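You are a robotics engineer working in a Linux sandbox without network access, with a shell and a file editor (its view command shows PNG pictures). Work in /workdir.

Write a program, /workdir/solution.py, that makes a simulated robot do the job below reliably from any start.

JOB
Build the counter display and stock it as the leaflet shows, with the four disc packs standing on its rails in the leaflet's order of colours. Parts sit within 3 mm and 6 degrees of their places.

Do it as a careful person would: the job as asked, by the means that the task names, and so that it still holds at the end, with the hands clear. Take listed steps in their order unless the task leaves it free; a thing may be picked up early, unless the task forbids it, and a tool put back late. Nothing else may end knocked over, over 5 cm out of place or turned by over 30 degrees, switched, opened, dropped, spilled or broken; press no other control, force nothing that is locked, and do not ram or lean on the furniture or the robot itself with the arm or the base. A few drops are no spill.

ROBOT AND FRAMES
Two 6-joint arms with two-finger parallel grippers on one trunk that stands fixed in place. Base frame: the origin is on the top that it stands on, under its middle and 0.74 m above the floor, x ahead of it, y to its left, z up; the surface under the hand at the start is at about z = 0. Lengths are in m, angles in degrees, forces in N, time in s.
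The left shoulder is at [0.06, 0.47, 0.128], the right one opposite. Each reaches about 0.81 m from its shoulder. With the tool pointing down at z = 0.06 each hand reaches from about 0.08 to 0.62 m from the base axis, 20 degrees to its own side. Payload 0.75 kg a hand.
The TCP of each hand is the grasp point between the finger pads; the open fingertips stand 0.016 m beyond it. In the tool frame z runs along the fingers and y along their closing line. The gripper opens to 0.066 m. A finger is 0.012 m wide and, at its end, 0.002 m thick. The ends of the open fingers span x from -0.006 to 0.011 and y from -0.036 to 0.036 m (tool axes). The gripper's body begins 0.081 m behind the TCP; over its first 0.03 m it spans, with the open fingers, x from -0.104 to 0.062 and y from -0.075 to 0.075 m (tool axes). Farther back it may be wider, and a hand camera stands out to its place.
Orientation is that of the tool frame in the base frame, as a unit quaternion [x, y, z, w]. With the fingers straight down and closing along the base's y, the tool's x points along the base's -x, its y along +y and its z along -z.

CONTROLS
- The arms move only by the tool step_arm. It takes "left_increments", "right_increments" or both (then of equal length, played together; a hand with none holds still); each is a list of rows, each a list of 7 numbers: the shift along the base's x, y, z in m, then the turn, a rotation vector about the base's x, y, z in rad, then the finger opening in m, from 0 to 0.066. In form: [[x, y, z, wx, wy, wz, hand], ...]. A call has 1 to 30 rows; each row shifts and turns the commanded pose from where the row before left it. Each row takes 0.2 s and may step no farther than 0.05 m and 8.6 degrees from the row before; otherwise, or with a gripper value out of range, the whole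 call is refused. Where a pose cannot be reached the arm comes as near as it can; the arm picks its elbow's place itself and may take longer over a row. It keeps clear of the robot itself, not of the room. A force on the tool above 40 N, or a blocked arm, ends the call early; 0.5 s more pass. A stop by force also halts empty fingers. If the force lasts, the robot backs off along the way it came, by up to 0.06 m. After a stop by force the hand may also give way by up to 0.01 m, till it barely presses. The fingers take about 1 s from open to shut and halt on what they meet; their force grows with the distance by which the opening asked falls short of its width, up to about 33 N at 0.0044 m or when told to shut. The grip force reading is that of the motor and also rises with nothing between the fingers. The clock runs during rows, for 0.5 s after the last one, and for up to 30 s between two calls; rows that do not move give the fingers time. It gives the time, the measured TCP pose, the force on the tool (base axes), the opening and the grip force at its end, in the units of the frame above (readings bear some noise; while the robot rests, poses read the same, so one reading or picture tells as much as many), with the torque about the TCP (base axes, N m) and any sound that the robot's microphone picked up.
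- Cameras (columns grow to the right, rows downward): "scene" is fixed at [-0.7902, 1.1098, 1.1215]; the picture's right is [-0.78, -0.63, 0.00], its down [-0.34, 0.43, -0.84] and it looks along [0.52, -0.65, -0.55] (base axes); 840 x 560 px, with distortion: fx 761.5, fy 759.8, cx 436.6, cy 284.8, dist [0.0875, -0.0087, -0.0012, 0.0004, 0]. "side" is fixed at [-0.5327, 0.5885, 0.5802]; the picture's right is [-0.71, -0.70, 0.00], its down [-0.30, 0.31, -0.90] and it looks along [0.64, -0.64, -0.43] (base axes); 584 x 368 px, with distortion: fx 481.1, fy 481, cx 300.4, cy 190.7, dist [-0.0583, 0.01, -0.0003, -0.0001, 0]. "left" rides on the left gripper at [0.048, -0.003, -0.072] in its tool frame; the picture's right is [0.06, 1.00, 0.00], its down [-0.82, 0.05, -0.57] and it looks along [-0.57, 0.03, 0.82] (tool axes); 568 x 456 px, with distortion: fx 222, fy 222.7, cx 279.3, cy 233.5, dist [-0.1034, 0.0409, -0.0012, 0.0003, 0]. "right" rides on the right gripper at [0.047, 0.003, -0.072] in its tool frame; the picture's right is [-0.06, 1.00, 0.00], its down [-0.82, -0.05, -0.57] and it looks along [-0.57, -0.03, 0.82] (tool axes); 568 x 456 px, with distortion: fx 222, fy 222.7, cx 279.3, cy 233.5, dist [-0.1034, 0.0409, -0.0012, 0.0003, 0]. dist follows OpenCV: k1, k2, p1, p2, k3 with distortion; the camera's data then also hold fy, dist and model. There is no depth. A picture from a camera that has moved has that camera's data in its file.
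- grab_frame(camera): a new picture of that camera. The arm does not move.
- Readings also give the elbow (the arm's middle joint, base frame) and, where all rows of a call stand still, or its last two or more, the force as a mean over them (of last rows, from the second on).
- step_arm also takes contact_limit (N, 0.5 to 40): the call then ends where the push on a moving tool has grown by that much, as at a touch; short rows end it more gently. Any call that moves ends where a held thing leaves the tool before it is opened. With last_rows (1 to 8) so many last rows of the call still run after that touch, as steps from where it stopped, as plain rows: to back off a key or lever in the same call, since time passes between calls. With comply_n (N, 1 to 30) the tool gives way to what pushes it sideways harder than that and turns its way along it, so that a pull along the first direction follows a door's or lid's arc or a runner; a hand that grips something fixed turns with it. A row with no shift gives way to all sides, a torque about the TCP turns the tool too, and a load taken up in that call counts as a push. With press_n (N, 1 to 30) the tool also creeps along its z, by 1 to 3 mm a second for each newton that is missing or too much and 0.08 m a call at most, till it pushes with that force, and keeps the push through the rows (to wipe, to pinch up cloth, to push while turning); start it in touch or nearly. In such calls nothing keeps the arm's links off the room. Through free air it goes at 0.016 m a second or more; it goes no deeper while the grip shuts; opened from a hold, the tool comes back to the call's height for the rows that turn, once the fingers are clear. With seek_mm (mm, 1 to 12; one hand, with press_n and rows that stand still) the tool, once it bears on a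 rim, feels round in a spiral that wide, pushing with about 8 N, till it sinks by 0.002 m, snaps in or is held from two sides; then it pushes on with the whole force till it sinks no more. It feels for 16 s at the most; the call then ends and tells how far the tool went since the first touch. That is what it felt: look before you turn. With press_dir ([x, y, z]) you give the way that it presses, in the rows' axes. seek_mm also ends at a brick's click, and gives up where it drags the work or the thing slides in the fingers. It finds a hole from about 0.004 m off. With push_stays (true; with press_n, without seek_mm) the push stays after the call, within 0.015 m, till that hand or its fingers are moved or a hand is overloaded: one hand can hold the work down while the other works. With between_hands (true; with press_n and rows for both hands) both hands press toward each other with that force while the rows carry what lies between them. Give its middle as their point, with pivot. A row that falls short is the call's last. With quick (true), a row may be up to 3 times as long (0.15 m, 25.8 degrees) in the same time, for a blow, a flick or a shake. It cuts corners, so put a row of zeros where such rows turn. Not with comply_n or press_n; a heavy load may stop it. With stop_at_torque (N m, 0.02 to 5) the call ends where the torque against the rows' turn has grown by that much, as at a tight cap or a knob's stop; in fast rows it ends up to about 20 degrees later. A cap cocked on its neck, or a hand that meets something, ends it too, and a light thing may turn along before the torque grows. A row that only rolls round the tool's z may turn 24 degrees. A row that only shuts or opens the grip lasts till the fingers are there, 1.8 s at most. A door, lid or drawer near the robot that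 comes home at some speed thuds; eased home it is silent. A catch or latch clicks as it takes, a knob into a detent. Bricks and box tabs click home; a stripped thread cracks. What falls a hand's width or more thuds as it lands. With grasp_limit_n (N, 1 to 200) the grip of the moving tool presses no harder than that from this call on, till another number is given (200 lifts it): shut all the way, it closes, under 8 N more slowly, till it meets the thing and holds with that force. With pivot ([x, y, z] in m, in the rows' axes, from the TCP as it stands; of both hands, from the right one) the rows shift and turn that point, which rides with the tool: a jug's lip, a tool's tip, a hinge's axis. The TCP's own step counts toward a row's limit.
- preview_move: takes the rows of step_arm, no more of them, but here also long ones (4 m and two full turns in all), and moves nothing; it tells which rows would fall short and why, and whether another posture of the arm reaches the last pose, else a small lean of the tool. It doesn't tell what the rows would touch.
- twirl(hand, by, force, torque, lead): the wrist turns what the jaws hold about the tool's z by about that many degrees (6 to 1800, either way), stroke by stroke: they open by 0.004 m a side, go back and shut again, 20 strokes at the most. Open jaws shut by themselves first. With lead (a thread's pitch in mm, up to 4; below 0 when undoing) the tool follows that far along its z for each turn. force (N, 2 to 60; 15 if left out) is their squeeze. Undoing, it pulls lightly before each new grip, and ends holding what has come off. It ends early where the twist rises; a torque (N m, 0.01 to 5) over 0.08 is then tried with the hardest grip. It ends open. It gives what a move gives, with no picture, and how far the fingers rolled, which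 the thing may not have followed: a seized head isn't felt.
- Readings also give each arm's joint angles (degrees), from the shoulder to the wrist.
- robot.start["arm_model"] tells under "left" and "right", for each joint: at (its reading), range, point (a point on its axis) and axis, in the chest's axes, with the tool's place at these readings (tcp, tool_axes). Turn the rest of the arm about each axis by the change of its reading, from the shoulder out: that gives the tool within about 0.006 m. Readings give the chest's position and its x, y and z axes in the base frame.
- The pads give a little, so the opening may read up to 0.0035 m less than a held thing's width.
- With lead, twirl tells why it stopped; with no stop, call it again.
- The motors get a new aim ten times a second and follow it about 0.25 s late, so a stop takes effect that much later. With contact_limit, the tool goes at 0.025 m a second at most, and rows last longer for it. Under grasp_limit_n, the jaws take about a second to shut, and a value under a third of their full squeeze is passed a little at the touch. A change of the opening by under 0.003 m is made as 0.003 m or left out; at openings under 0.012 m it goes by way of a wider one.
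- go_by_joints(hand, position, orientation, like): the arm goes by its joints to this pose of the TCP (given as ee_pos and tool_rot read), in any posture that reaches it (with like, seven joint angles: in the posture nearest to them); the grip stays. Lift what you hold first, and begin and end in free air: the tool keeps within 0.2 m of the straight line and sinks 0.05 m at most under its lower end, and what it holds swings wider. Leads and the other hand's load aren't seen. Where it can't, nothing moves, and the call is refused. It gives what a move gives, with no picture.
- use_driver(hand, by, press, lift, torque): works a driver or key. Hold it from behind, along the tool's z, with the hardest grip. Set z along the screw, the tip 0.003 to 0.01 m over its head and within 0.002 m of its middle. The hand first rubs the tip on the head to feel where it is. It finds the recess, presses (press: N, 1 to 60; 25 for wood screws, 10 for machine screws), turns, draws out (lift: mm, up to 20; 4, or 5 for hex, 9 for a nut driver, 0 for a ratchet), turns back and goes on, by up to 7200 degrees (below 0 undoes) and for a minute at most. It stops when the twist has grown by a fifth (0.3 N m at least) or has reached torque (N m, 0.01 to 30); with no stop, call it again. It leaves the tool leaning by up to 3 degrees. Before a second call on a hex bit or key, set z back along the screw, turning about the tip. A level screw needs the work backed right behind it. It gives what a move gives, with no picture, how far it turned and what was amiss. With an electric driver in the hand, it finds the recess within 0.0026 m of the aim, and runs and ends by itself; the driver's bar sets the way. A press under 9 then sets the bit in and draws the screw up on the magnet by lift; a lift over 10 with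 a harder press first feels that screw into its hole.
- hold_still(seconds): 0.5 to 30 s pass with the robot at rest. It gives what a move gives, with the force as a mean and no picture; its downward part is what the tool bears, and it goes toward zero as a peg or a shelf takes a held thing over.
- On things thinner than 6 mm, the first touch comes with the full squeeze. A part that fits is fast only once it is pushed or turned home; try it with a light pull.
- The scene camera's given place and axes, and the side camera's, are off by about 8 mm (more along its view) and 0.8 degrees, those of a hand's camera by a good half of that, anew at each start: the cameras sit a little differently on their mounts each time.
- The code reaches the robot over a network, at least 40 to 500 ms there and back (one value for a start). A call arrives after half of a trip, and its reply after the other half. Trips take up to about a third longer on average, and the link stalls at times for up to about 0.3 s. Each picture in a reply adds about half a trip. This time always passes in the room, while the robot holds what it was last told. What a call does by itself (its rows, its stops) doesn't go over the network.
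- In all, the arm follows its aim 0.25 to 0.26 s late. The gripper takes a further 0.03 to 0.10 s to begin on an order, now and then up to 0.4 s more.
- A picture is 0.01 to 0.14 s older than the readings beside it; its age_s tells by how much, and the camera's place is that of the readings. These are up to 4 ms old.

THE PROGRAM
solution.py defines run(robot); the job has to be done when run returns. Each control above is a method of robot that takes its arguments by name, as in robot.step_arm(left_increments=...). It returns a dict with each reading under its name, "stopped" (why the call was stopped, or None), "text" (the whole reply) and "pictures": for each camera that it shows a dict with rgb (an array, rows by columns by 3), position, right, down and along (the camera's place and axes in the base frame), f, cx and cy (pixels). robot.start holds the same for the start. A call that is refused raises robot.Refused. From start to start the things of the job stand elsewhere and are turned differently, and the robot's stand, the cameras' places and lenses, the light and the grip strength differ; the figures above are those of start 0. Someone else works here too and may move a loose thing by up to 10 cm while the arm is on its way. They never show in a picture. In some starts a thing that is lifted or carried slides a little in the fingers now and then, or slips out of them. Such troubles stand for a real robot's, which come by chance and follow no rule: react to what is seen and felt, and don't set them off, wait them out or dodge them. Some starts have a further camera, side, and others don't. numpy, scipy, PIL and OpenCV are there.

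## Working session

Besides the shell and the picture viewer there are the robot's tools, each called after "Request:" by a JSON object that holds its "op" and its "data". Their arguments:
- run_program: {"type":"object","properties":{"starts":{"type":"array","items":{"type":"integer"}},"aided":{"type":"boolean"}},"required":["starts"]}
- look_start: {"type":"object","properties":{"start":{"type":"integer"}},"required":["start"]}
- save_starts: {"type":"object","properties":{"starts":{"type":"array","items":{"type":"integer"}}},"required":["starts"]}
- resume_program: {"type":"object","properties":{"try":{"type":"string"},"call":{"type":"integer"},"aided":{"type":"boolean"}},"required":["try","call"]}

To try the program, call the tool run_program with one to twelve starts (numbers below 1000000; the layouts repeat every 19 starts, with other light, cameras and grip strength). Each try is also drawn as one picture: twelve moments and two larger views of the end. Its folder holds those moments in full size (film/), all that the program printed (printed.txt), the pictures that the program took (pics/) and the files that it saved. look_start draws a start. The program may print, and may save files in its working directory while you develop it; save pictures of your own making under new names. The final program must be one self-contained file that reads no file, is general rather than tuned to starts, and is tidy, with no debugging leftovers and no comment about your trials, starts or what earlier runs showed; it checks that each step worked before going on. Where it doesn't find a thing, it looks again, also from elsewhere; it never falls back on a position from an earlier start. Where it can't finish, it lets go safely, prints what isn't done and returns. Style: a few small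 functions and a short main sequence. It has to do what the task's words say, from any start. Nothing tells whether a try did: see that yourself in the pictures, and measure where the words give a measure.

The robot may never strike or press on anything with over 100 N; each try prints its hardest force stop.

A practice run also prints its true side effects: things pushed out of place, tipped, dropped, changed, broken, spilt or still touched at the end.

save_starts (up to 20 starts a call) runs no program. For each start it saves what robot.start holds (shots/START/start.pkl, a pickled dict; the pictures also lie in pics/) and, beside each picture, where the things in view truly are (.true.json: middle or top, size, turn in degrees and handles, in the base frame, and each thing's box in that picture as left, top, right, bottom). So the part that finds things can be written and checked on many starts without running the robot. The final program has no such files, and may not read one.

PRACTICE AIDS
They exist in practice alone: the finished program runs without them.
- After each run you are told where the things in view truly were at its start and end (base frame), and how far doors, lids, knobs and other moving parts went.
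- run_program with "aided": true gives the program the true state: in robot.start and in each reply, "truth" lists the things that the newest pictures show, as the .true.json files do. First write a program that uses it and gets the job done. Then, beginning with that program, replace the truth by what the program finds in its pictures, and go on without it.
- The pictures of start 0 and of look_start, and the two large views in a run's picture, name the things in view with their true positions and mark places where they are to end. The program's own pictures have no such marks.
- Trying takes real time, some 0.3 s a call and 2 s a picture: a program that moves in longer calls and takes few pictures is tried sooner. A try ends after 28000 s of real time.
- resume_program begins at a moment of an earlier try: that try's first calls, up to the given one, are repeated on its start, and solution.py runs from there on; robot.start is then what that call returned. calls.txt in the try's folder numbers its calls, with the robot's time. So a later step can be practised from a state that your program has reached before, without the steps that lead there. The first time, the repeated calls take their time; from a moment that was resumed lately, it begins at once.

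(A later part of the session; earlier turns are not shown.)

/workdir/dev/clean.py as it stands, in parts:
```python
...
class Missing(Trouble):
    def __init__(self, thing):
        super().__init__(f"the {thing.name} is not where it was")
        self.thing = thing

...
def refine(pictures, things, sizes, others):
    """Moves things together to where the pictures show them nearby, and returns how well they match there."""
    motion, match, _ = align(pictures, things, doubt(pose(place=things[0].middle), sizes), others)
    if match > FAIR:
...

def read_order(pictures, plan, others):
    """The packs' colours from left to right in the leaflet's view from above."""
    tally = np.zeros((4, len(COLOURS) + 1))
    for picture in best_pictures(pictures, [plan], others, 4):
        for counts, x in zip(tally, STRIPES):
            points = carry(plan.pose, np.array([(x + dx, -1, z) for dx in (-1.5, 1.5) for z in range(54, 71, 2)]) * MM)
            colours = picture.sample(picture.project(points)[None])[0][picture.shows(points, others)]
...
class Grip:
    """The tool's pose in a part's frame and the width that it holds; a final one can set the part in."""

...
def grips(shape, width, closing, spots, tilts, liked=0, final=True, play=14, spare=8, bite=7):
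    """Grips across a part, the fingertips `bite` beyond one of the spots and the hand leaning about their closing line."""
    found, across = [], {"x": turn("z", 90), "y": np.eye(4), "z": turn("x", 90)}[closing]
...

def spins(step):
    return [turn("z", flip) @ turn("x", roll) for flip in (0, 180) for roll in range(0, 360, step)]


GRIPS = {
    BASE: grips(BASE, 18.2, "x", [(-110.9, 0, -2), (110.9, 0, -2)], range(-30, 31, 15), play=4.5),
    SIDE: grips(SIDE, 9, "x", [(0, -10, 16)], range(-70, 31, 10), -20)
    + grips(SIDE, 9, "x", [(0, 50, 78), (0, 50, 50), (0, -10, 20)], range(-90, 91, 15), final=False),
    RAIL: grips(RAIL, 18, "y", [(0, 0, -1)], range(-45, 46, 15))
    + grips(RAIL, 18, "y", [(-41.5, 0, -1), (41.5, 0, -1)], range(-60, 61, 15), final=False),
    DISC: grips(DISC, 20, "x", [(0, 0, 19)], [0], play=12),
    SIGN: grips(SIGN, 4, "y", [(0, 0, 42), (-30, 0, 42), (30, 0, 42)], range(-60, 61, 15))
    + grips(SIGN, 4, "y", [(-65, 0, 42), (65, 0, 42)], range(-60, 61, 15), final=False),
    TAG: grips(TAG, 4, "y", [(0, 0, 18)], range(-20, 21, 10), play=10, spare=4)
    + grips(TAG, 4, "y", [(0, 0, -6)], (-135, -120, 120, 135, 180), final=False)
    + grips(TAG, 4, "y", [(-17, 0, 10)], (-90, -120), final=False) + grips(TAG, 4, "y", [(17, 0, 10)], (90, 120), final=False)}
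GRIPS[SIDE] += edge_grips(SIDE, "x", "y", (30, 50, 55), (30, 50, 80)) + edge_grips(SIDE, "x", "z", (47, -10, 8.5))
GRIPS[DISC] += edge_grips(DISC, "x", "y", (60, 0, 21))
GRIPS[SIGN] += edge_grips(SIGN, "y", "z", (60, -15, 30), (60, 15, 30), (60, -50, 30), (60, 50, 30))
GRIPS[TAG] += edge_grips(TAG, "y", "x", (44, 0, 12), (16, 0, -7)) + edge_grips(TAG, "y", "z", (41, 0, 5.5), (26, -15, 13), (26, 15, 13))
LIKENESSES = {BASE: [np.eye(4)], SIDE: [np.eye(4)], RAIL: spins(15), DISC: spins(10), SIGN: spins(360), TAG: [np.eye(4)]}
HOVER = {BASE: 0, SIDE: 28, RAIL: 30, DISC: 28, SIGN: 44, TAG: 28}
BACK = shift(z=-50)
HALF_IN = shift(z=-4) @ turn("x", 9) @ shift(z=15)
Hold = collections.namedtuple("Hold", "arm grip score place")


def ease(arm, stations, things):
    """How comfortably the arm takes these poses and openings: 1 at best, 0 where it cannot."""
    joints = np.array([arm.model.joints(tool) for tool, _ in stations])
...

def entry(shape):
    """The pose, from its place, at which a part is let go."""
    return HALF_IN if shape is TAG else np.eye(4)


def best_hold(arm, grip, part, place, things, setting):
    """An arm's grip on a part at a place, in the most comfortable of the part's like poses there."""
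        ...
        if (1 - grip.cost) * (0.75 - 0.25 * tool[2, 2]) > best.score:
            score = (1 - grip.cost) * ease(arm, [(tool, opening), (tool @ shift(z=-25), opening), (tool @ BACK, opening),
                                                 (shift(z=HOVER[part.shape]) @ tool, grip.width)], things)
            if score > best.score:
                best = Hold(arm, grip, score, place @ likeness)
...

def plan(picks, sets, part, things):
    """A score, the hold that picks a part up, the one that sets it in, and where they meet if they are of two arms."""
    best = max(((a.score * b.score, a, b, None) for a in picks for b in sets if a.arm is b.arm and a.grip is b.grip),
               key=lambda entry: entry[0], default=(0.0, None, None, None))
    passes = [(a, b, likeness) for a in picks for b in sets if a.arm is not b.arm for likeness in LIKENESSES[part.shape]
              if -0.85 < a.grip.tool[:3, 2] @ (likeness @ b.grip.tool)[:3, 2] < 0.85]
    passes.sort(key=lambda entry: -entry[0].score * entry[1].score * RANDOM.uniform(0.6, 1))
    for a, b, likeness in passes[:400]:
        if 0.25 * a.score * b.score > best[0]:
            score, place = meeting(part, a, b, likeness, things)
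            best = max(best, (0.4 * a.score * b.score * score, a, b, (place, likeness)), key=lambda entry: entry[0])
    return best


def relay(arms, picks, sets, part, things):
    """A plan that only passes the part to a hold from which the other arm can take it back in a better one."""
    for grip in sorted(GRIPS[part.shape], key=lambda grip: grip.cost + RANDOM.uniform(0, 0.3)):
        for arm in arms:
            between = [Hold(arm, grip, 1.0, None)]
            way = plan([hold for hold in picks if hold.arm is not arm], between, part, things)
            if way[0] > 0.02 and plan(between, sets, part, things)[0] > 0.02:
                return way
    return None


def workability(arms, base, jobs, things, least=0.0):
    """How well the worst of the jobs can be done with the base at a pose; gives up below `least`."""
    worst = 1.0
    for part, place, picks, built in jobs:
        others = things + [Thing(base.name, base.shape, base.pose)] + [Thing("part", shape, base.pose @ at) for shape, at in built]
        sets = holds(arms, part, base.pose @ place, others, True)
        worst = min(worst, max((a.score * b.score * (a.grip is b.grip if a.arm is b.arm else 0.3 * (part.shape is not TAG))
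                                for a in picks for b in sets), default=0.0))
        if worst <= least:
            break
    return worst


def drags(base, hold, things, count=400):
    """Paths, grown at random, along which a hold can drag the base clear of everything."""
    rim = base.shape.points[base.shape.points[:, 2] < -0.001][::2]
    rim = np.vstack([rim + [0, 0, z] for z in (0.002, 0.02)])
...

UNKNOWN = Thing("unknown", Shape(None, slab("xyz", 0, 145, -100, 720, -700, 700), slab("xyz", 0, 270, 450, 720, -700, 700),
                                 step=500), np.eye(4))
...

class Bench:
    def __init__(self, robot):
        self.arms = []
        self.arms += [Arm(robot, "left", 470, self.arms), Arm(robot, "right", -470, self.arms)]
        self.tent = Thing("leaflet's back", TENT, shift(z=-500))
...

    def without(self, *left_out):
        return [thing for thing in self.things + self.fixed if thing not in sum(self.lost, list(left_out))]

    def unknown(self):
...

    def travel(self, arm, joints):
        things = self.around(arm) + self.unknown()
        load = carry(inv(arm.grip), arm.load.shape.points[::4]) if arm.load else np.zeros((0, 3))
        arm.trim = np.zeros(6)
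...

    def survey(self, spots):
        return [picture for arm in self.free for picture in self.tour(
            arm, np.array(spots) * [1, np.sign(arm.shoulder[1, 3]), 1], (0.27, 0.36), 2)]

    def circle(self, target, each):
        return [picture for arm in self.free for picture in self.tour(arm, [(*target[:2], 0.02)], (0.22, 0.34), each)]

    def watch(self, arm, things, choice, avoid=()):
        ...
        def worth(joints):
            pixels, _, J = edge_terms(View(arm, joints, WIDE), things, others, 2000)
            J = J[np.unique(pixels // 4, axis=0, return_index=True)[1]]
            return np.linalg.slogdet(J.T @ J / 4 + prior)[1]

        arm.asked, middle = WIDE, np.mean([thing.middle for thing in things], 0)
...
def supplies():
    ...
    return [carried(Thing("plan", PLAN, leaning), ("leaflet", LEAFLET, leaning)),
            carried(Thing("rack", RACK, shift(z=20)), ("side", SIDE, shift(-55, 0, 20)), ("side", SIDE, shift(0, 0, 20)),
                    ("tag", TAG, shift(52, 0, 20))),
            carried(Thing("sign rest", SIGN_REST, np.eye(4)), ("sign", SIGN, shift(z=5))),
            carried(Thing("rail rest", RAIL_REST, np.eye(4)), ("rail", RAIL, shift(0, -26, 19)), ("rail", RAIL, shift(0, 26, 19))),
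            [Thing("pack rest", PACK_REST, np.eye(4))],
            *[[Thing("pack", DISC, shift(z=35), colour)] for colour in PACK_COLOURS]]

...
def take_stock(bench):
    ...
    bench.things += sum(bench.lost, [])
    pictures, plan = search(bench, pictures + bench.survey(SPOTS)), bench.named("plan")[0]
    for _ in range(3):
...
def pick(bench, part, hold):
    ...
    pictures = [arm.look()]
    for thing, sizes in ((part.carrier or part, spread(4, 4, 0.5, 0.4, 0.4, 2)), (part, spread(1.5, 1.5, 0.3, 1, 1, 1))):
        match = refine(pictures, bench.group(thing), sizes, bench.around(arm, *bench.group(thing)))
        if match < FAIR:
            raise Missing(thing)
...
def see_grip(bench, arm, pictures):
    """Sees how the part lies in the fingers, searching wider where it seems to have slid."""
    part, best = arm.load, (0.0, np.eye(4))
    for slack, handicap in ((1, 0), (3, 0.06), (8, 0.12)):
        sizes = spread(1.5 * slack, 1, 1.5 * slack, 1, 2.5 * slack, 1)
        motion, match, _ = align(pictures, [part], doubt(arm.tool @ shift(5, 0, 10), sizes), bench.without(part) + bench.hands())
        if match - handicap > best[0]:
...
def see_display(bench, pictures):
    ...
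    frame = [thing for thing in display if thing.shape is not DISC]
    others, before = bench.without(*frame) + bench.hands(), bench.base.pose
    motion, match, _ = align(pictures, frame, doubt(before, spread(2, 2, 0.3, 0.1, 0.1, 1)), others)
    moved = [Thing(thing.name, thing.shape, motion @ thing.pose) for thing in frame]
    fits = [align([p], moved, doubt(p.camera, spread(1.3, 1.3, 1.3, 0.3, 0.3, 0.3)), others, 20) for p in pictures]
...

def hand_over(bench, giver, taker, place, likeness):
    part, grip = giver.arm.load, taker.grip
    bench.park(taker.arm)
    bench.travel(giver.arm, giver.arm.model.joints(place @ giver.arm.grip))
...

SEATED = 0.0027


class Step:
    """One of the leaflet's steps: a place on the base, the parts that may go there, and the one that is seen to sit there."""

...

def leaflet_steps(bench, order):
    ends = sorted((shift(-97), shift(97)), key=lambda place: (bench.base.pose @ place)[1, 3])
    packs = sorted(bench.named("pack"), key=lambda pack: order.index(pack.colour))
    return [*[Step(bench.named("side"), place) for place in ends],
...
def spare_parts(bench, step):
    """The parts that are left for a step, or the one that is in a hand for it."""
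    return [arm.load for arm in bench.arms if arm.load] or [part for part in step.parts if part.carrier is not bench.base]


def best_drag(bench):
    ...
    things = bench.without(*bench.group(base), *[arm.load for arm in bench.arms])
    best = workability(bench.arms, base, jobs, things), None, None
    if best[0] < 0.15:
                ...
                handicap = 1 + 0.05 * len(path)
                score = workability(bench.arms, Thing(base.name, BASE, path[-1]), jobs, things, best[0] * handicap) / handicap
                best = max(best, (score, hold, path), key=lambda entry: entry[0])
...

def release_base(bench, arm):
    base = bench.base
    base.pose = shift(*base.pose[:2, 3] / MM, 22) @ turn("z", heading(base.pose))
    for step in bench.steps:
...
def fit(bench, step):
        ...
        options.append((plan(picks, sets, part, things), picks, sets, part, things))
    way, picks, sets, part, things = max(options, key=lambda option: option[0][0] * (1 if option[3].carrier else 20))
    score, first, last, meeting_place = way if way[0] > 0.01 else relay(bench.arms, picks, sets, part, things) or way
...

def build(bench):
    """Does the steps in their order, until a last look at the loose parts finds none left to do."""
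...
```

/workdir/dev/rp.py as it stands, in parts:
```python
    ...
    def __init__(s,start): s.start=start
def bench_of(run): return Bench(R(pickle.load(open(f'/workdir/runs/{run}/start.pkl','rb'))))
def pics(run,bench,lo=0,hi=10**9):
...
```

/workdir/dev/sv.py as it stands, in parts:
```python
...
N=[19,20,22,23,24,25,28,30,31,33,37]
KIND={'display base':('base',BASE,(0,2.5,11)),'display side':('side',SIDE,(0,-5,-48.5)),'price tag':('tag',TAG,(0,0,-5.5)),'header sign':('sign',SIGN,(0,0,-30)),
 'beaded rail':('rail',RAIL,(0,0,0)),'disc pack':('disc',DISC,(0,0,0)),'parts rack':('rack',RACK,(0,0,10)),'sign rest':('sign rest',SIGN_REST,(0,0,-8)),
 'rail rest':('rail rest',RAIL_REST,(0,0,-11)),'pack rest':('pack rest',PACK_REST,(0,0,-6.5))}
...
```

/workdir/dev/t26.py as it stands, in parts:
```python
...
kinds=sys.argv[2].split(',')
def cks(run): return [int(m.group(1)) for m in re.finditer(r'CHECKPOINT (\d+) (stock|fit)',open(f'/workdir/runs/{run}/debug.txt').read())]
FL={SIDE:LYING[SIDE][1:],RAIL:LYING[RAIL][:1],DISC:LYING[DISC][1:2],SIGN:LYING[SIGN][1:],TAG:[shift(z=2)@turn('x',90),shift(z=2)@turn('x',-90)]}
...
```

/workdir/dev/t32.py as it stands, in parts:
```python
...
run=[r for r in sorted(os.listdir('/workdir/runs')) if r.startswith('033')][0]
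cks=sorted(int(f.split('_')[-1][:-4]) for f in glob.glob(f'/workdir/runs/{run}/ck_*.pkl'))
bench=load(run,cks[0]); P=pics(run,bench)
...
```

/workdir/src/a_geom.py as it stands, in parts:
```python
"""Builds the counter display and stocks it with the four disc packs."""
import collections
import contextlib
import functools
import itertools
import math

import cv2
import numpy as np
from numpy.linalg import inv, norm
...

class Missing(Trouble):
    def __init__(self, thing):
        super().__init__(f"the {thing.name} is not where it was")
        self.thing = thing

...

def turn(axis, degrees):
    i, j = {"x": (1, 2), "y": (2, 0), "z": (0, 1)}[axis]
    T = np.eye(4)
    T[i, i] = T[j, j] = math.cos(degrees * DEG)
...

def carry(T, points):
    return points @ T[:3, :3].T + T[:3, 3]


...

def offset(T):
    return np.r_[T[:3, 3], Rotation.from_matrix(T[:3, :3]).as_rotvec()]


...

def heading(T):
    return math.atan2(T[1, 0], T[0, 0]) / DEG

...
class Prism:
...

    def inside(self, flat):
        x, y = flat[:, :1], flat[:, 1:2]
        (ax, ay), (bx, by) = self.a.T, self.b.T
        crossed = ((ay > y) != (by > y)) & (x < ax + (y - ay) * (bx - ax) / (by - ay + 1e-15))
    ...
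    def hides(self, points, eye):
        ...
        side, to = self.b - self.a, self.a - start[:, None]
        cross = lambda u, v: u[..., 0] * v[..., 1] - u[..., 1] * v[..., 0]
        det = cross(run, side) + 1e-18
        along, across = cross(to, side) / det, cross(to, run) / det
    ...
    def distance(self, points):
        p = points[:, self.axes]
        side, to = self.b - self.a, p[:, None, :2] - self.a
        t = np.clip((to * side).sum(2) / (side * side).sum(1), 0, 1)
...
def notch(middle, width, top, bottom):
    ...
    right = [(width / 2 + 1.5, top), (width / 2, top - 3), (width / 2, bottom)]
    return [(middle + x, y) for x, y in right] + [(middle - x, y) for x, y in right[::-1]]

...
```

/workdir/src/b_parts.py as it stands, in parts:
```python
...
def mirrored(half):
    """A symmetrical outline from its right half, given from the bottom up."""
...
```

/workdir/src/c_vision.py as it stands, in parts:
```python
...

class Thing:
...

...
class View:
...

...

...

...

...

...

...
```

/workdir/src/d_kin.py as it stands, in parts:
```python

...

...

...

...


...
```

```bash
cd /workdir; grep -n "def mirrored\|def slab\|def notch\|def hole" src/*.py; d=$(ls -dt /tmp/bash_jobs.*/* | sed -n 2p); ls -la $d; grep -rl "A symmetrical outline from its right half" /tmp/bash_jobs.* 2>/dev/null | head
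```

```text
src/a_geom.py:165:def notch(middle, width, top, bottom):
src/a_geom.py:171:def hole(x, y, width, length):
src/b_parts.py:2:def slab(axes, low, high, x0, x1, y0, y1, *holes):
src/b_parts.py:6:def mirrored(half):
total 48
drwxr-xr-x   9 agent agent 4096 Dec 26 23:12 .
drwxr-xr-x  22 root  root  4096 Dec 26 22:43 ..
drwxr-xr-x   3 agent agent 4096 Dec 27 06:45 dev
drwxr-xr-x   2 agent agent 4096 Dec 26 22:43 pics
drwxr-xr-x 105 agent agent 4096 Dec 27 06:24 runs
drwxr-xr-x  40 agent agent 4096 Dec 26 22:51 shots
-rw-r--r--   1 agent agent  108 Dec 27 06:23 solution.py
drwxr-xr-x   2 agent agent 4096 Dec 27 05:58 src
drwxr-xr-x   3 agent agent 4096 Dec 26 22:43 start0
drwxr-xr-x   2 agent agent 4096 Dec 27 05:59 v
```

```bash
cd /workdir && cat > /tmp/ed.py <<'E'
def edit(p,*pairs):
    p='/workdir/src/'+p; s=open(p).read()
    for a,b in zip(pairs[::2],pairs[1::2]):
        if s.count(a)!=1: print('MISS',p,s.count(a),a[:90]); continue
        s=s.replace(a,b)
    open(p,'w').write(s)
def between(p,a,b):
    s=open('/workdir/src/'+p).read(); return s[s.index(a):s.index(b,s.index(a)) if b else None]
E
cat > /tmp/e1.py <<'E'
import sys; sys.path.insert(0,'/tmp')
from ed import *
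edit('a_geom.py',
'''"""Builds the counter display and stocks it with the four disc packs."""
''','''"""Builds the counter display and stocks it with the four disc packs.

The hands' cameras look over the bench. Models of the things are laid on the pictures, first by colour and then by
their edges; the base also serves to calibrate the arms. Each of the leaflet's steps is then planned, carried out while
the other hand's camera watches, and inspected. After any trouble the hands withdraw and look again.

Poses are 4 x 4 matrices in metres. Joint angles are in degrees, and the sizes of shapes in millimetres.
"""
''',
'class Missing(Trouble):\n','class Missing(Trouble):\n    """A thing is not seen where it was."""\n\n',
'def turn(axis, degrees):\n','def turn(axis, degrees):\n    """A turn about the x, y or z axis."""\n',
'def carry(T, points):\n','def carry(T, points):\n    """Points given in the frame T, in the frame that T is given in."""\n',
'def offset(T):\n','def offset(T):\n    """The shift and the rotation vector of a pose."""\n',
'    def inside(self, flat):\n','    def inside(self, flat):\n        """Whether points lie within the outline."""\n',
'        p = points[:, self.axes]\n','        """How far points lie outside the prism; below zero inside it."""\n        p = points[:, self.axes]\n',
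'        cross = lambda u, v: u[..., 0] * v[..., 1] - u[..., 1] * v[..., 0]\n','',
'def heading(T):\n','''def cross(u, v):
    """The cross product of vectors in a plane."""
    return u[..., 0] * v[..., 1] - u[..., 1] * v[..., 0]


def heading(T):
''',
'[(middle + x, y) for x, y in right] + [(middle - x, y) for x, y in right[::-1]]','[(middle + x, y) for x, y in mirrored(right)]')
edit('b_parts.py',
', given from the bottom up.','.',
'LEAFLET = Shape(','\n# The leaflet, its view from above, in which the packs show as stripes, and the tent that it is part of.\nLEAFLET = Shape(',
'MAST = Shape(','\n# What else the hands have to keep clear of: the room and the robot itself.\nMAST = Shape(',
'(25, -34)]))], step=8)\n','(25, -34)]))], step=8)\n\n')
edit('c_vision.py',
'class Thing:\n','class Thing:\n    """A shape at a pose; its carrier is the thing that it stands in and moves with."""\n\n',
'    def place(self):\n','    def place(self):\n        """Takes the camera\'s pose from the arm\'s present model."""\n',
'    def project(self, points):\n','    def project(self, points):\n        """The pixels at which points appear."""\n',
'    def silhouette(self, thing):\n','    def silhouette(self, thing):\n        """A mask of the pixels that a thing may cover."""\n',
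'class Picture(View):\n','class Picture(View):\n    """A view with the picture that was taken there."""\n\n',
'def align(pictures, things, covariance, others=(), tries=60):\n','''def snap(rates, where, strength, steps, before, widths, share):
    """Draws trial steps toward the edges within ever narrower widths; returns them and how firmly each is held."""
    for width in widths:
        miss = where - (steps @ rates.T)[..., None]
        near = strength * np.exp(-0.5 * (miss / width) ** 2)
        near *= share / (near.sum(2, keepdims=True) + 0.2) / width ** 2
        firmness = (rates.T * near.sum(2)[:, None]) @ rates + np.eye(6)
        pull = (near * miss).sum(2) @ rates - steps - before
        steps = steps + np.linalg.solve(firmness, pull[..., None])[..., 0]
    return steps, firmness


def align(pictures, things, covariance, others=(), tries=60):
''',
between('c_vision.py','        J = np.vstack([np.zeros','        matches = '),'''        rates = np.vstack([np.zeros((0, 6))] + [term[3] for term in terms]) @ root
        if len(rates) < 12:
            return motion, 0.0, covariance
        reach = min(3 + 2.5 * scatter * np.percentile(norm(rates, axis=1), 90), 60)
        where, strength = np.hstack([p.edges(pixels, normals, reach) for p, pixels, normals, _ in terms if len(pixels)])
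        steps = scatter * RANDOM.normal(size=(starts, 6)) * np.linspace(0, 1.5, starts)[:, None] ** 0.5
        widths = np.geomspace(max(reach / 8, 1.0), 1.0 if scatter else 0.6, 8)
        steps, firmness = snap(rates, where, strength, steps, state, widths, min(1.0, 60 * len(pictures) / len(rates)))
        miss = where - (steps @ rates.T)[..., None]
''',
'root @ inv(normal[best]) @ root.T','root @ inv(firmness[best]) @ root.T',
between('c_vision.py','        motion = pose(place=middle','    return motion, match, sure'),
'''        motion = (pose(place=middle + step[:3] + np.cross(step[3:], middle)) @ nudge(np.r_[0, 0, 0, step[3:]])
                  @ pose(place=-middle) @ motion)
''')
edit('d_kin.py',
'\n# ---------------------------------------------------------------- arms\n',"\n\n# ---------------------------------------------------------------- the arms' geometry\n",
'ERROR_SIZES =',"# How far the camera's mount, the shoulder and the joints' zeros are likely to be off.\nERROR_SIZES =",
between('d_kin.py','    bend = math.acos','    lean = '),'''    stretch = (x * x + y * y + z * z - UPPER_ARM ** 2 - FOREARM ** 2) / (2 * UPPER_ARM * FOREARM)
    bend = math.acos(min(1, max(-1, stretch)))
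''',
'def margin(joints):\n','def margin(joints):\n    """How far the joints are from the nearest of their limits."""\n',
'- self.zeros\n\n','- self.zeros\n')
edit('e_arm.py',
'\n\nPLAY = np.array','\n\n# ---------------------------------------------------------------- moving the arms\n\n# By how many degrees each joint trails its aim, and the torque (N m) that bends it by one degree.\nPLAY = np.array',
'def hand_points(opening):\n','def hand_points(opening):\n    """Points on the hand, in the tool frame."""\n',
'def hand_things(tool, opening):\n','def hand_things(tool, opening):\n    """The palm and the two fingers as things."""\n',
'class Arm:\n','class Arm:\n    """An arm with its readings, its model and its load; `grip` is the tool\'s pose in the frame of the load."""\n\n',
'    def read(self, reply):\n','    def read(self, reply):\n        """Takes the joint angles from the pose that a reply gives; the load goes with the tool."""\n',
between('e_arm.py','    def drive(','        rows, last'),'''    def rows(self, aims, speed):
        """Rows, each short enough, that run the joints' aims through these values."""
''',
'        rows += [[0] * 6 + [self.asked]] * rest\n','''        return rows

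    def drive(self, aims, speed=1.0, rest=2):
        """Moves the joints' aims and rests; checks that the arm was not stopped and still holds its load."""
        rows = self.rows(aims, speed) + [[0] * 6 + [self.asked]] * rest
''',
'raised(start, height, tuck), raised(goal','raised(start, height, tuck),\n                    raised(goal')
edit('f_calib.py',
'to sightings of the base."""','to sightings of the base; returns how far each of these misses."""',
between('f_calib.py','    covariance = doubt','    motion, match'),'''    covariance = (doubt(picture.camera, slack * spread(8, 8, 8, 3, 3, 3))
                  + doubt(base.pose, slack * spread(12, 12, 1, 0, 0, 5)))
''',
'Where a picture shows the base, how well it matches there, and the weight that this deserves.','How well a picture shows the base, and the sighting: where it shows it, and the weight that this deserves.',
'return match, (picture, picture.camera','return match, Sighting(picture, picture.camera',
'def fit_arms(','Sighting = collections.namedtuple("Sighting", "picture camera place weight")\n\n\ndef fit_arms(',
"Returns whether the pictures agree on the base once the arms' errors are allowed for.","Fits the arms' errors ever more closely, and which way the base faces; returns whether the pictures agree.",
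's[0].arm is arm','s.picture.arm is arm')
edit('g_find.py',
'HUES = {',"# Each colour's range of hue and of strength, as it differs from the table's.\nHUES = {",
'FAIR, GOOD = 0.45, 0.62\n',"# Shares of a thing's edges that the pictures must show, and how far a thing may be from where it is thought to be.\nFAIR, GOOD = 0.45, 0.62\n",
between('g_find.py','        total[:, ahead[within]]','    return (total[0]'),'''        columns, rows = pixels[within].T
        total[:, ahead[within]] += np.stack([masks[..., :-1] * weights, weights])[:, rows, columns]
''',
'def move(things, motion):\n','def move(things, motion):\n    """Moves things in the model of the bench."""\n',
between('g_find.py','def find(','def erase('),'''def find(pictures, votes, things, rests, slack, others):
    """Moves a group to where its colours and edges fit the pictures best; returns how well its edges match there."""
    first = things[0]
    alike = [other for other in others if other.colour == first.colour]
    best_score, best_match, best_place = 0.0, 0.0, first.pose
    for width in (1, 2, 3):
        for place, merit in [(best_place, 0.3)] + propose(votes, things, rests, slack):
            move(things, place @ inv(first.pose))
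            match = refine(best_pictures(pictures, things, others, 5), things, width * slack + SLIGHT, others)
            vacant = distance(carry(first.pose, first.shape.points), alike) > -0.004
            if vacant and merit > 0.12 and match + merit > best_score:
                best_score, best_match, best_place = match + merit, match, first.pose
        if best_match > GOOD:
            break
    move(things, best_place @ inv(first.pose))
    print("   found", first.name, first.colour, round(best_match, 2), round(best_score - best_match, 2), first.middle.round(3))  #D
    return best_match


''',
between('g_find.py','def propose(','def best_pictures('),'''def jostle(poses, sizes):
    """The poses, each shifted and turned at random."""
    steps, poses = RANDOM.normal(size=(len(poses), 6)) * sizes, poses.copy()
    poses[:, :3, :3] = Rotation.from_rotvec(steps[:, 3:]).as_matrix() @ poses[:, :3, :3]
    poses[:, :3, 3] += steps[:, :3]
    return poses


def guesses(votes, points, colours, weights, rests):
    """Random poses of rest, each of which puts one of the inner probes where its colour has votes."""
    seeds = RANDOM.choice(np.flatnonzero(weights > 0), 12000 + 40 * len(rests))
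    poses = jostle(np.array(rests)[RANDOM.integers(len(rests), size=len(seeds))], spread(0, 0, 0, 0, 0, 360))
    poses[:, :2, 3] = 0
    spots = np.einsum("nij,nj->ni", poses[:, :3, :3], points[seeds]) + poses[:, :3, 3]
    layers = (spots[:, 2] // VOXEL).astype(int).clip(0, CELLS[2] - 1)
    for colour, layer in set(zip(colours[seeds], layers)):
        these = (colours[seeds] == colour) & (layers == layer)
        chance = votes[layer::CELLS[2], colour].astype(float) ** 2 + 1e-12
        targets = RANDOM.choice(CENTRES[layer::CELLS[2], :2], these.sum(), p=chance / chance.sum())
        poses[these, :2, 3] = targets - spots[these, :2]
    return poses


def propose(votes, things, rests, slack, count=6):
    """The few poses of a group's first member at which the votes fit the group best, each with its merit."""
    points, colours, weights = probes(things)

    def score(poses):
        cells = ((points @ poses[:, :3, :3].transpose(0, 2, 1) + poses[:, None, :3, 3] - CORNER) / VOXEL).round()
        counted = ((cells >= 0) & (cells < CELLS)).all(2) | (weights < 0)
        cells = np.ravel_multi_index(np.moveaxis(cells.astype(int), -1, 0), CELLS, mode="clip")
        return (votes[cells, colours] * counted) @ weights

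    poses = guesses(votes, points, colours, weights, rests)
    poses = poses[np.argsort(-np.hstack([score(part) for part in np.array_split(poses, 20)]))[:len(poses) // 100]]
    for scale in np.geomspace(4, 0.5, 14):
        tried = np.stack([poses] + [jostle(poses, scale * slack) for _ in range(9)], 1)
        scores = score(tried.reshape(-1, 4, 4)).reshape(len(poses), -1)
        poses = tried[np.arange(len(poses)), scores.argmax(1)]
    chosen, shape = [], things[0].shape
    for place, merit in sorted(zip(poses, scores.max(1)), key=lambda pair: -pair[1]):
        gaps = [shape.distance(carry(inv(other) @ place, shape.points[::5])).max() for other, _ in chosen]
        if len(chosen) < count and min(gaps, default=1) > 0.012 * len(chosen):
            chosen.append((place, merit))
    return chosen


''')
E
python /tmp/e1.py; sh dev/build.sh; python -c "
import sys; sys.path.insert(0,'dev'); import clean"
```

```text
(no output)
```

```bash
cd /workdir && cat > /tmp/e2.py <<'E'
import sys; sys.path.insert(0,'/tmp')
from ed import *
H='h_plan.py'
edit(H,
between(H,'    """The tool\'s pose in a part\'s frame','\n\n    def __init__'),'''    """The tool's pose in a part's frame, the width that it holds and the openings for coming and going.

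    A final grip can set the part in; a flat one takes it by its edges where it lies on its face.
    """''',
'"""Grips across a part, the fingertips `bite` beyond one of the spots and the hand leaning about their closing line."""','"""Grips across a part, the fingertips `bite` beyond one of the spots and tilted about their closing line."""',
'def spins(step):\n','def spins(step):\n    """The turns that leave a part looking the same: end for end, and in steps about its x."""\n',
between(H,'GRIPS = {','Hold = collections'),'''GRIPS = {
    BASE: grips(BASE, 18.2, "x", [(-110.9, 0, -2), (110.9, 0, -2)], range(-30, 31, 15), play=4.5),
    SIDE: [*grips(SIDE, 9, "x", [(0, -10, 16)], range(-70, 31, 10), -20),
           *grips(SIDE, 9, "x", [(0, 50, 78), (0, 50, 50), (0, -10, 20)], range(-90, 91, 15), final=False),
           *edge_grips(SIDE, "x", "y", (30, 50, 55), (30, 50, 80)),
           *edge_grips(SIDE, "x", "z", (47, -10, 8.5))],
    RAIL: [*grips(RAIL, 18, "y", [(0, 0, -1)], range(-45, 46, 15)),
           *grips(RAIL, 18, "y", [(-41.5, 0, -1), (41.5, 0, -1)], range(-60, 61, 15), final=False)],
    DISC: [*grips(DISC, 20, "x", [(0, 0, 19)], [0], play=12),
           *edge_grips(DISC, "x", "y", (60, 0, 21))],
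    SIGN: [*grips(SIGN, 4, "y", [(0, 0, 42), (-30, 0, 42), (30, 0, 42)], range(-60, 61, 15)),
           *grips(SIGN, 4, "y", [(-65, 0, 42), (65, 0, 42)], range(-60, 61, 15), final=False),
           *edge_grips(SIGN, "y", "z", (60, -15, 30), (60, 15, 30), (60, -50, 30), (60, 50, 30))],
    TAG: [*grips(TAG, 4, "y", [(0, 0, 18)], range(-20, 21, 10), play=10, spare=4),
          *grips(TAG, 4, "y", [(0, 0, -6)], (-135, -120, 120, 135, 180), final=False),
          *grips(TAG, 4, "y", [(-17, 0, 10)], (-90, -120), final=False),
          *grips(TAG, 4, "y", [(17, 0, 10)], (90, 120), final=False),
          *edge_grips(TAG, "y", "x", (44, 0, 12), (16, 0, -7)),
          *edge_grips(TAG, "y", "z", (41, 0, 5.5), (26, -15, 13), (26, 15, 13))]}
LIKENESSES = {BASE: [np.eye(4)], SIDE: [np.eye(4)], TAG: [np.eye(4)],
              RAIL: spins(15), DISC: spins(10), SIGN: spins(360)}
# How far (mm) each part is lifted to come clear, and how far back along the fingers a hand comes from and goes to.
HOVER = {BASE: 0, SIDE: 28, RAIL: 30, DISC: 28, SIGN: 44, TAG: 28}
BACK = shift(z=-50)
''',
between(H,'def entry(shape):','def best_hold'),'''def entry(shape):
    """The pose, from its place, at which a part is let go. The tag, too short for the fingers, drops the last bit."""
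    return shift(z=-4) @ turn("x", 9) @ shift(z=15) if shape is TAG else np.eye(4)


''',
between(H,'            score = (1 - grip.cost) * ease','            if score > best.score'),'''            stations = [(tool, opening), (tool @ shift(z=-25), opening), (tool @ BACK, opening),
                        (shift(z=HOVER[part.shape]) @ tool, grip.width)]
            score = (1 - grip.cost) * ease(arm, stations, things)
''',
between(H,'def plan(','def drags('),'''def plan(picks, sets, part, things):
    """The best way from a hold that picks a part up to one that sets it in: the same, or the other arm's."""
    ways = [Way(a.score * b.score, a, b, None) for a in picks for b in sets if a.arm is b.arm and a.grip is b.grip]
    best = max(ways, key=lambda way: way.score, default=Way(0.0, None, None, None))
    passes = [(a, b, likeness) for a in picks for b in sets if a.arm is not b.arm for likeness in LIKENESSES[part.shape]
              if -0.85 < a.grip.tool[:3, 2] @ (likeness @ b.grip.tool)[:3, 2] < 0.85]
    passes.sort(key=lambda pair: -pair[0].score * pair[1].score * RANDOM.uniform(0.6, 1))
    for a, b, likeness in passes[:400]:
        if 0.25 * a.score * b.score > best.score:
            score, place = meeting(part, a, b, likeness, things)
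            best = max(best, Way(0.4 * a.score * b.score * score, a, b, (place, likeness)), key=lambda way: way.score)
    return best


def relay(arms, picks, sets, part, things):
    """A way that only passes the part to a hold from which the other arm can take it back in a better one."""
    for grip in sorted(GRIPS[part.shape], key=lambda grip: grip.cost + RANDOM.uniform(0, 0.3)):
        for arm in arms:
            between = [Hold(arm, grip, 1.0, None)]
            way = plan([hold for hold in picks if hold.arm is not arm], between, part, things)
            if way.score > 0.02 and plan(between, sets, part, things).score > 0.02:
                return way
    return None


def workability(arms, base_pose, jobs, things, least=0.0):
    """How well the worst of the jobs can be done with the base at a pose; gives up below `least`."""
    worst = 1.0
    for part, place, picks, built in jobs:
        display = [Thing("base", BASE, base_pose)] + [Thing("part", shape, base_pose @ at) for shape, at in built]
        sets = holds(arms, part, base_pose @ place, things + display, True)
        passing = 0.0 if part.shape is TAG else 0.3
        scores = [a.score * b.score * (a.grip is b.grip if a.arm is b.arm else passing) for a in picks for b in sets]
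        worst = min(worst, max(scores, default=0.0))
        if worst <= least:
            break
    return worst


''',
'Hold = collections.namedtuple("Hold", "arm grip score place")\n','Hold = collections.namedtuple("Hold", "arm grip score place")\nWay = collections.namedtuple("Way", "score first last meeting")\n',
between(H,'    rim = base.shape.points[',None),'''    def at(step):
        return shift(*step[:2]) @ base.pose @ turn("z", step[2] / 2)

    def within_reach(step):
        tool = at(step) @ hold.grip.tool
        return ease(hold.arm, [(tool, hold.grip.loose), (tool @ BACK, hold.grip.loose)], things) > 0.3

    rim = base.shape.points[base.shape.points[:, 2] < -0.001][::2]
    rim = np.vstack([rim + [0, 0, z] for z in (0.002, 0.02)])
    paths, room = [np.zeros((1, 3))], distance(carry(base.pose, rim), things)
    for _ in range(count * 4):
        towards = RANDOM.uniform(-200, 200, 3)
        path = min(paths, key=lambda path: norm(path[-1] - towards))
        step = path[-1] + 18 * unit(towards - path[-1])
        wanted = min(0.014, room + 0.002 * (len(path) - 1))
        if len(paths) < count and distance(carry(at(step), rim), things) > wanted and within_reach(step):
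            paths.append(np.vstack([path, step]))
    return [[at(step) for step in path[1:]] for path in paths[1:]]
''')
I='i_bench.py'
edit(I,
between(I,'UNKNOWN = ','SPOTS = '),'''# The space in which a thing that is not yet found may stand, and where the cameras look: first, and to either side.
UNKNOWN = Thing("unknown", Shape(None, slab("xyz", 0, 145, -100, 720, -700, 700),
                                 slab("xyz", 0, 270, 450, 720, -700, 700), step=500), np.eye(4))
MIDDLE = (0.29, 0.01, 0)
''',
'class Bench:\n','class Bench:\n    """The arms, the things around them, the groups of these that are still to be found, and the job\'s steps."""\n\n',
'    def without(self, *left_out):\n','    def without(self, *left_out):\n        """All things whose place is known, but for these."""\n',
'    def travel(self, arm, joints):\n','    def travel(self, arm, joints):\n        """Takes an arm and its load to these joint angles, clear of everything."""\n',
'    def survey(self, spots):\n','    def survey(self, spots):\n        """Pictures of these spots on the left, and of their mirror images on the right."""\n',
'    def circle(self, target, each):\n','    def circle(self, target, each):\n        """Pictures of one spot from all around, by each free hand."""\n',
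'''            pixels, _, J = edge_terms(View(arm, joints, WIDE), things, others, 2000)
            J = J[np.unique(pixels // 4, axis=0, return_index=True)[1]]
            return np.linalg.slogdet(J.T @ J / 4 + prior)[1]
''','''            pixels, _, rates = edge_terms(View(arm, joints, WIDE), things, others, 2000)
            rates = rates[np.unique(pixels // 4, axis=0, return_index=True)[1]]
            return np.linalg.slogdet(rates.T @ rates / 4 + prior)[1]
''',
between(I,'            carried(Thing("rack"','            [Thing("pack rest"'),'''            carried(Thing("rack", RACK, shift(z=20)),
                    ("side", SIDE, shift(-55, 0, 20)), ("side", SIDE, shift(0, 0, 20)), ("tag", TAG, shift(52, 0, 20))),
            carried(Thing("sign rest", SIGN_REST, np.eye(4)), ("sign", SIGN, shift(z=5))),
            carried(Thing("rail rest", RAIL_REST, np.eye(4)),
                    ("rail", RAIL, shift(0, -26, 19)), ("rail", RAIL, shift(0, 26, 19))),
''',
between(I,'    pictures, plan = search(',None),'''    pictures, panel = search(bench, pictures + bench.survey(SPOTS)), bench.named("plan")[0]
    for _ in range(3):
        with contextlib.suppress(Trouble):
            return read_order(pictures, panel, bench.without(*bench.group(panel)))
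        pictures = [picture for arm in bench.arms for picture in bench.tour(arm, [panel.middle], (0.18, 0.3), 3)]
    raise Trouble("the leaflet's order of colours could not be read")
''')
edit('g_find.py','def read_order(pictures, plan, others)','def read_order(pictures, panel, others)','best_pictures(pictures, [plan], others, 4)','best_pictures(pictures, [panel], others, 4)','carry(plan.pose, np.array','carry(panel.pose, np.array')
J='j_handle.py'
edit(J,
'''    for thing, sizes in ((part.carrier or part, spread(4, 4, 0.5, 0.4, 0.4, 2)), (part, spread(1.5, 1.5, 0.3, 1, 1, 1))):
''','''    for thing, sizes in ((part.carrier or part, spread(4, 4, 0.5, 0.4, 0.4, 2)),
                         (part, spread(1.5, 1.5, 0.3, 1, 1, 1))):
''',
'''    part, best = arm.load, (0.0, np.eye(4))
''','''    part, best = arm.load, (0.0, np.eye(4))
    others = bench.without(part) + bench.hands()
''',
'sizes), bench.without(part) + bench.hands())','sizes), others)',
'''    others, before = bench.without(*frame) + bench.hands(), bench.base.pose
    motion, match, _ = align(pictures, frame, doubt(before, spread(2, 2, 0.3, 0.1, 0.1, 1)), others)
''','''    others = bench.without(*frame) + bench.hands()
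    before = bench.base.pose  #D
    motion, match, _ = align(pictures, frame, doubt(bench.base.pose, spread(2, 2, 0.3, 0.1, 0.1, 1)), others)
''',
'def hand_over(bench, giver, taker, place, likeness):\n','def hand_over(bench, giver, taker, place, likeness):\n    """Passes the held part from one hold to the other at a place in the air."""\n',
'def show(T): return','\n\ndef show(T): return' if 0 else 'def show(T): return')
K='k_job.py'
edit(K,
'SEATED = 0.0027\n','# No point of a part that is done may be seen farther than this from its place.\nSEATED = 0.0027\n',
"One of the leaflet's steps: a place on the base, the parts that may go there, and the one that is seen to sit there.","A step of the leaflet: a place on the base, the parts that may go there, and the one seen to sit there.",
'def leaflet_steps(bench, order):\n','def leaflet_steps(bench, order):\n    """Sides, rails, packs, sign and tag, in the leaflet\'s order."""\n',
'''    return [arm.load for arm in bench.arms if arm.load] or [part for part in step.parts if part.carrier is not bench.base]
''','''    held = [arm.load for arm in bench.arms if arm.load]
    return held or [part for part in step.parts if part.carrier is not bench.base]
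''',
'best = workability(bench.arms, base, jobs, things), None, None','best = workability(bench.arms, base.pose, jobs, things), None, None',
'workability(bench.arms, Thing(base.name, BASE, path[-1]), jobs','workability(bench.arms, path[-1], jobs',
'def release_base(bench, arm):\n','def release_base(bench, arm):\n    """Lets go of the base, which lies flat with all that is built on it."""\n',
between(K,'    way, picks, sets, part, things = max(','def build('),'''    way, picks, sets, part, things = max(options, key=lambda option: option[0].score * (1 if option[3].carrier else 20))
    if way.score <= 0.01:
        way = relay(bench.arms, picks, sets, part, things) or way
    if not way.first:
        raise Trouble(f"there is no way to grip the {part.name} and set it in")
    print(f"{part.name:5} {way.score:.2f}", *[f"{h.arm.name} {h.score:.2f} grip {GRIPS[part.shape].index(h.grip)}" for h in way[1:3]], "HANDOVER" if way.meeting else "", len(picks), len(sets))  #D
    place = None if way.last.place is None else inv(bench.base.pose) @ way.last.place
    if not way.first.arm.load:
        pick(bench, part, way.first)
    if way.meeting:
        hand_over(bench, way.first, way.last, *way.meeting)
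    if place is not None:
        set_in(bench, way.last.arm, place)
        inspect(bench, [step], [part])


''')
E
python /tmp/e2.py; sh dev/build.sh; awk 'length>120 {print FNR": "$0}' dev/clean.py; cd dev; export OMP_NUM_THREADS=1 OPENBLAS_NUM_THREADS=1; (python replay.py 038_start90 & python replay.py 038_start92; wait)
```

```text
The display is built and stocked: pink, white, yellow, green
038_start92 same: 547 of 547 calls; worst 0 191 s
The display is built and stocked: pink, white, yellow, green
038_start90 same: 496 of 496 calls; worst 0 221 s
```

```bash
cd /workdir/dev && cat > t33.py <<'E'
from rp import *
from t17 import load
import os,re,sys
N={'base':'display base','rack':'parts rack','sign rest':'sign rest','rail rest':'rail rest','pack rest':'pack rest','pack':'disc pack'}
for run in sorted(os.listdir('/workdir/runs')):
    if not re.match(sys.argv[1],run): continue
    cks=sorted(int(f.split('_')[-1][:-4]) for f in glob.glob(f'/workdir/runs/{run}/ck_*.pkl'))
    if not cks: continue
    st=int(run.split('start')[1])
    try: b=load(run,cks[0])
    except Exception as e: print(run,'load',repr(e)[:50]); continue
    if not isinstance(b,Bench): continue
    T=json.load(open(f'/workdir/shots/{st%19}/pics/000_scene.true.json'))['things']
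    out=[]
    for t in b.things:
        if t.name in N:
            d=min(norm(t.middle[:2]-x['centre'][:2]) for x in T if x['name']==N[t.name])
            if d>0.009: out.append(f'{t.name} {t.colour} {d*1000:.0f}')
    tr=[l.strip()[:90] for l in open(f'/workdir/runs/{run}/debug.txt') if l.startswith(('TROUBLE','A view'))]
    if out or tr: print(run,out,tr)
E
python t33.py '03[1-58]'
```

```text
031_start59 ['pack yellow 11'] []
032_start64 [] ['TROUBLE 751 8 the sign did not go in']
033_start76 [] ['TROUBLE 101 0 the left arm was stopped: out of reach', 'TROUBLE 121 0 the left arm was stopped: out of reach', 'TROUBLE 137 0 the left arm was stopped: out of reach', 'TROUBLE 156 0 the left arm was stopped: out of reach', 'TROUBLE 176 0 the left arm was stopped: out of reach', 'TROUBLE 191 0 the left arm was stopped: out of reach', 'TROUBLE 272 0 the side did not go in']
038_start97 ['pack yellow 9'] []
```

```bash
cd /workdir && cat >> dev/runner.py <<'E'

def misplace(steps,seed=0):
    """Practice only: spoils the remembered place of the step's part (or of the base, for negative steps) by 3-10 cm."""
    rng=np.random.default_rng(seed); todo=set(steps); fit0=M.fit
    def fit1(bench,step):
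        i=bench.steps.index(step)
        for k in (i,-i-1):
            if k in todo:
                todo.discard(k); part=spare_parts(bench,step)[0]; t=bench.base if k<0 else part.carrier or part; G=bench.group(t)
                for _ in range(300):
                    a=rng.uniform(0,7); d=rng.uniform(20,100); T=shift(d*np.cos(a),d*np.sin(a))@pose(place=t.middle)@turn('z',rng.uniform(-15,15))@pose(place=-t.middle)
                    if distance(np.vstack([carry(T@g.pose,g.shape.points) for g in G]),bench.without(*G))>0.02: 
                        move(G,T); say('MISPLACED',t.name,round(d)); break
        fit0(bench,step)
    M.fit=fit1
def fail_at(robot,name):
    """Practice only: the real run(), with an error while this part is held."""
    set0=M.set_in; quiet()
    def set1(bench,arm,place):
        if arm.load.name==name:
            bench.travel(arm,arm.model.joints(shift(z=40)@bench.base.pose@place@arm.grip)); raise ValueError('injected')
        set0(bench,arm,place)
    M.set_in=set1; M.print=lambda *a,**k: say(*a) if str(a[0]).startswith(('Not','The','Look')) else builtins.print(*a)
    M.run(Rec(robot))
E
cat > solution.py <<'E'
import sys; sys.path.insert(0,'/workdir/dev')
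from runner import *
import json
def run(robot):
    T=[json.load(open(f'/workdir/shots/{i}/pics/000_scene.json')) for i in (0,)]
    n=int(os.getcwd().split('start')[-1]) if 'start' in os.getcwd() else 0
    if n==98: misplace({0,2,4,6,8},n)
    if n==99: misplace({-1,3,-6,7,9},n)
    if n==100: return fail_at(robot,'side')
    if n==101: return fail_at(robot,'pack')
    whole(robot,limit=11)
E
sed -i '/T=\[json/d; /^import json/d' solution.py; cat solution.py
```

```text
import sys; sys.path.insert(0,'/workdir/dev')
from runner import *
def run(robot):
    n=int(os.getcwd().split('start')[-1]) if 'start' in os.getcwd() else 0
    if n==98: misplace({0,2,4,6,8},n)
    if n==99: misplace({-1,3,-6,7,9},n)
    if n==100: return fail_at(robot,'side')
    if n==101: return fail_at(robot,'pack')
    whole(robot,limit=11)
```

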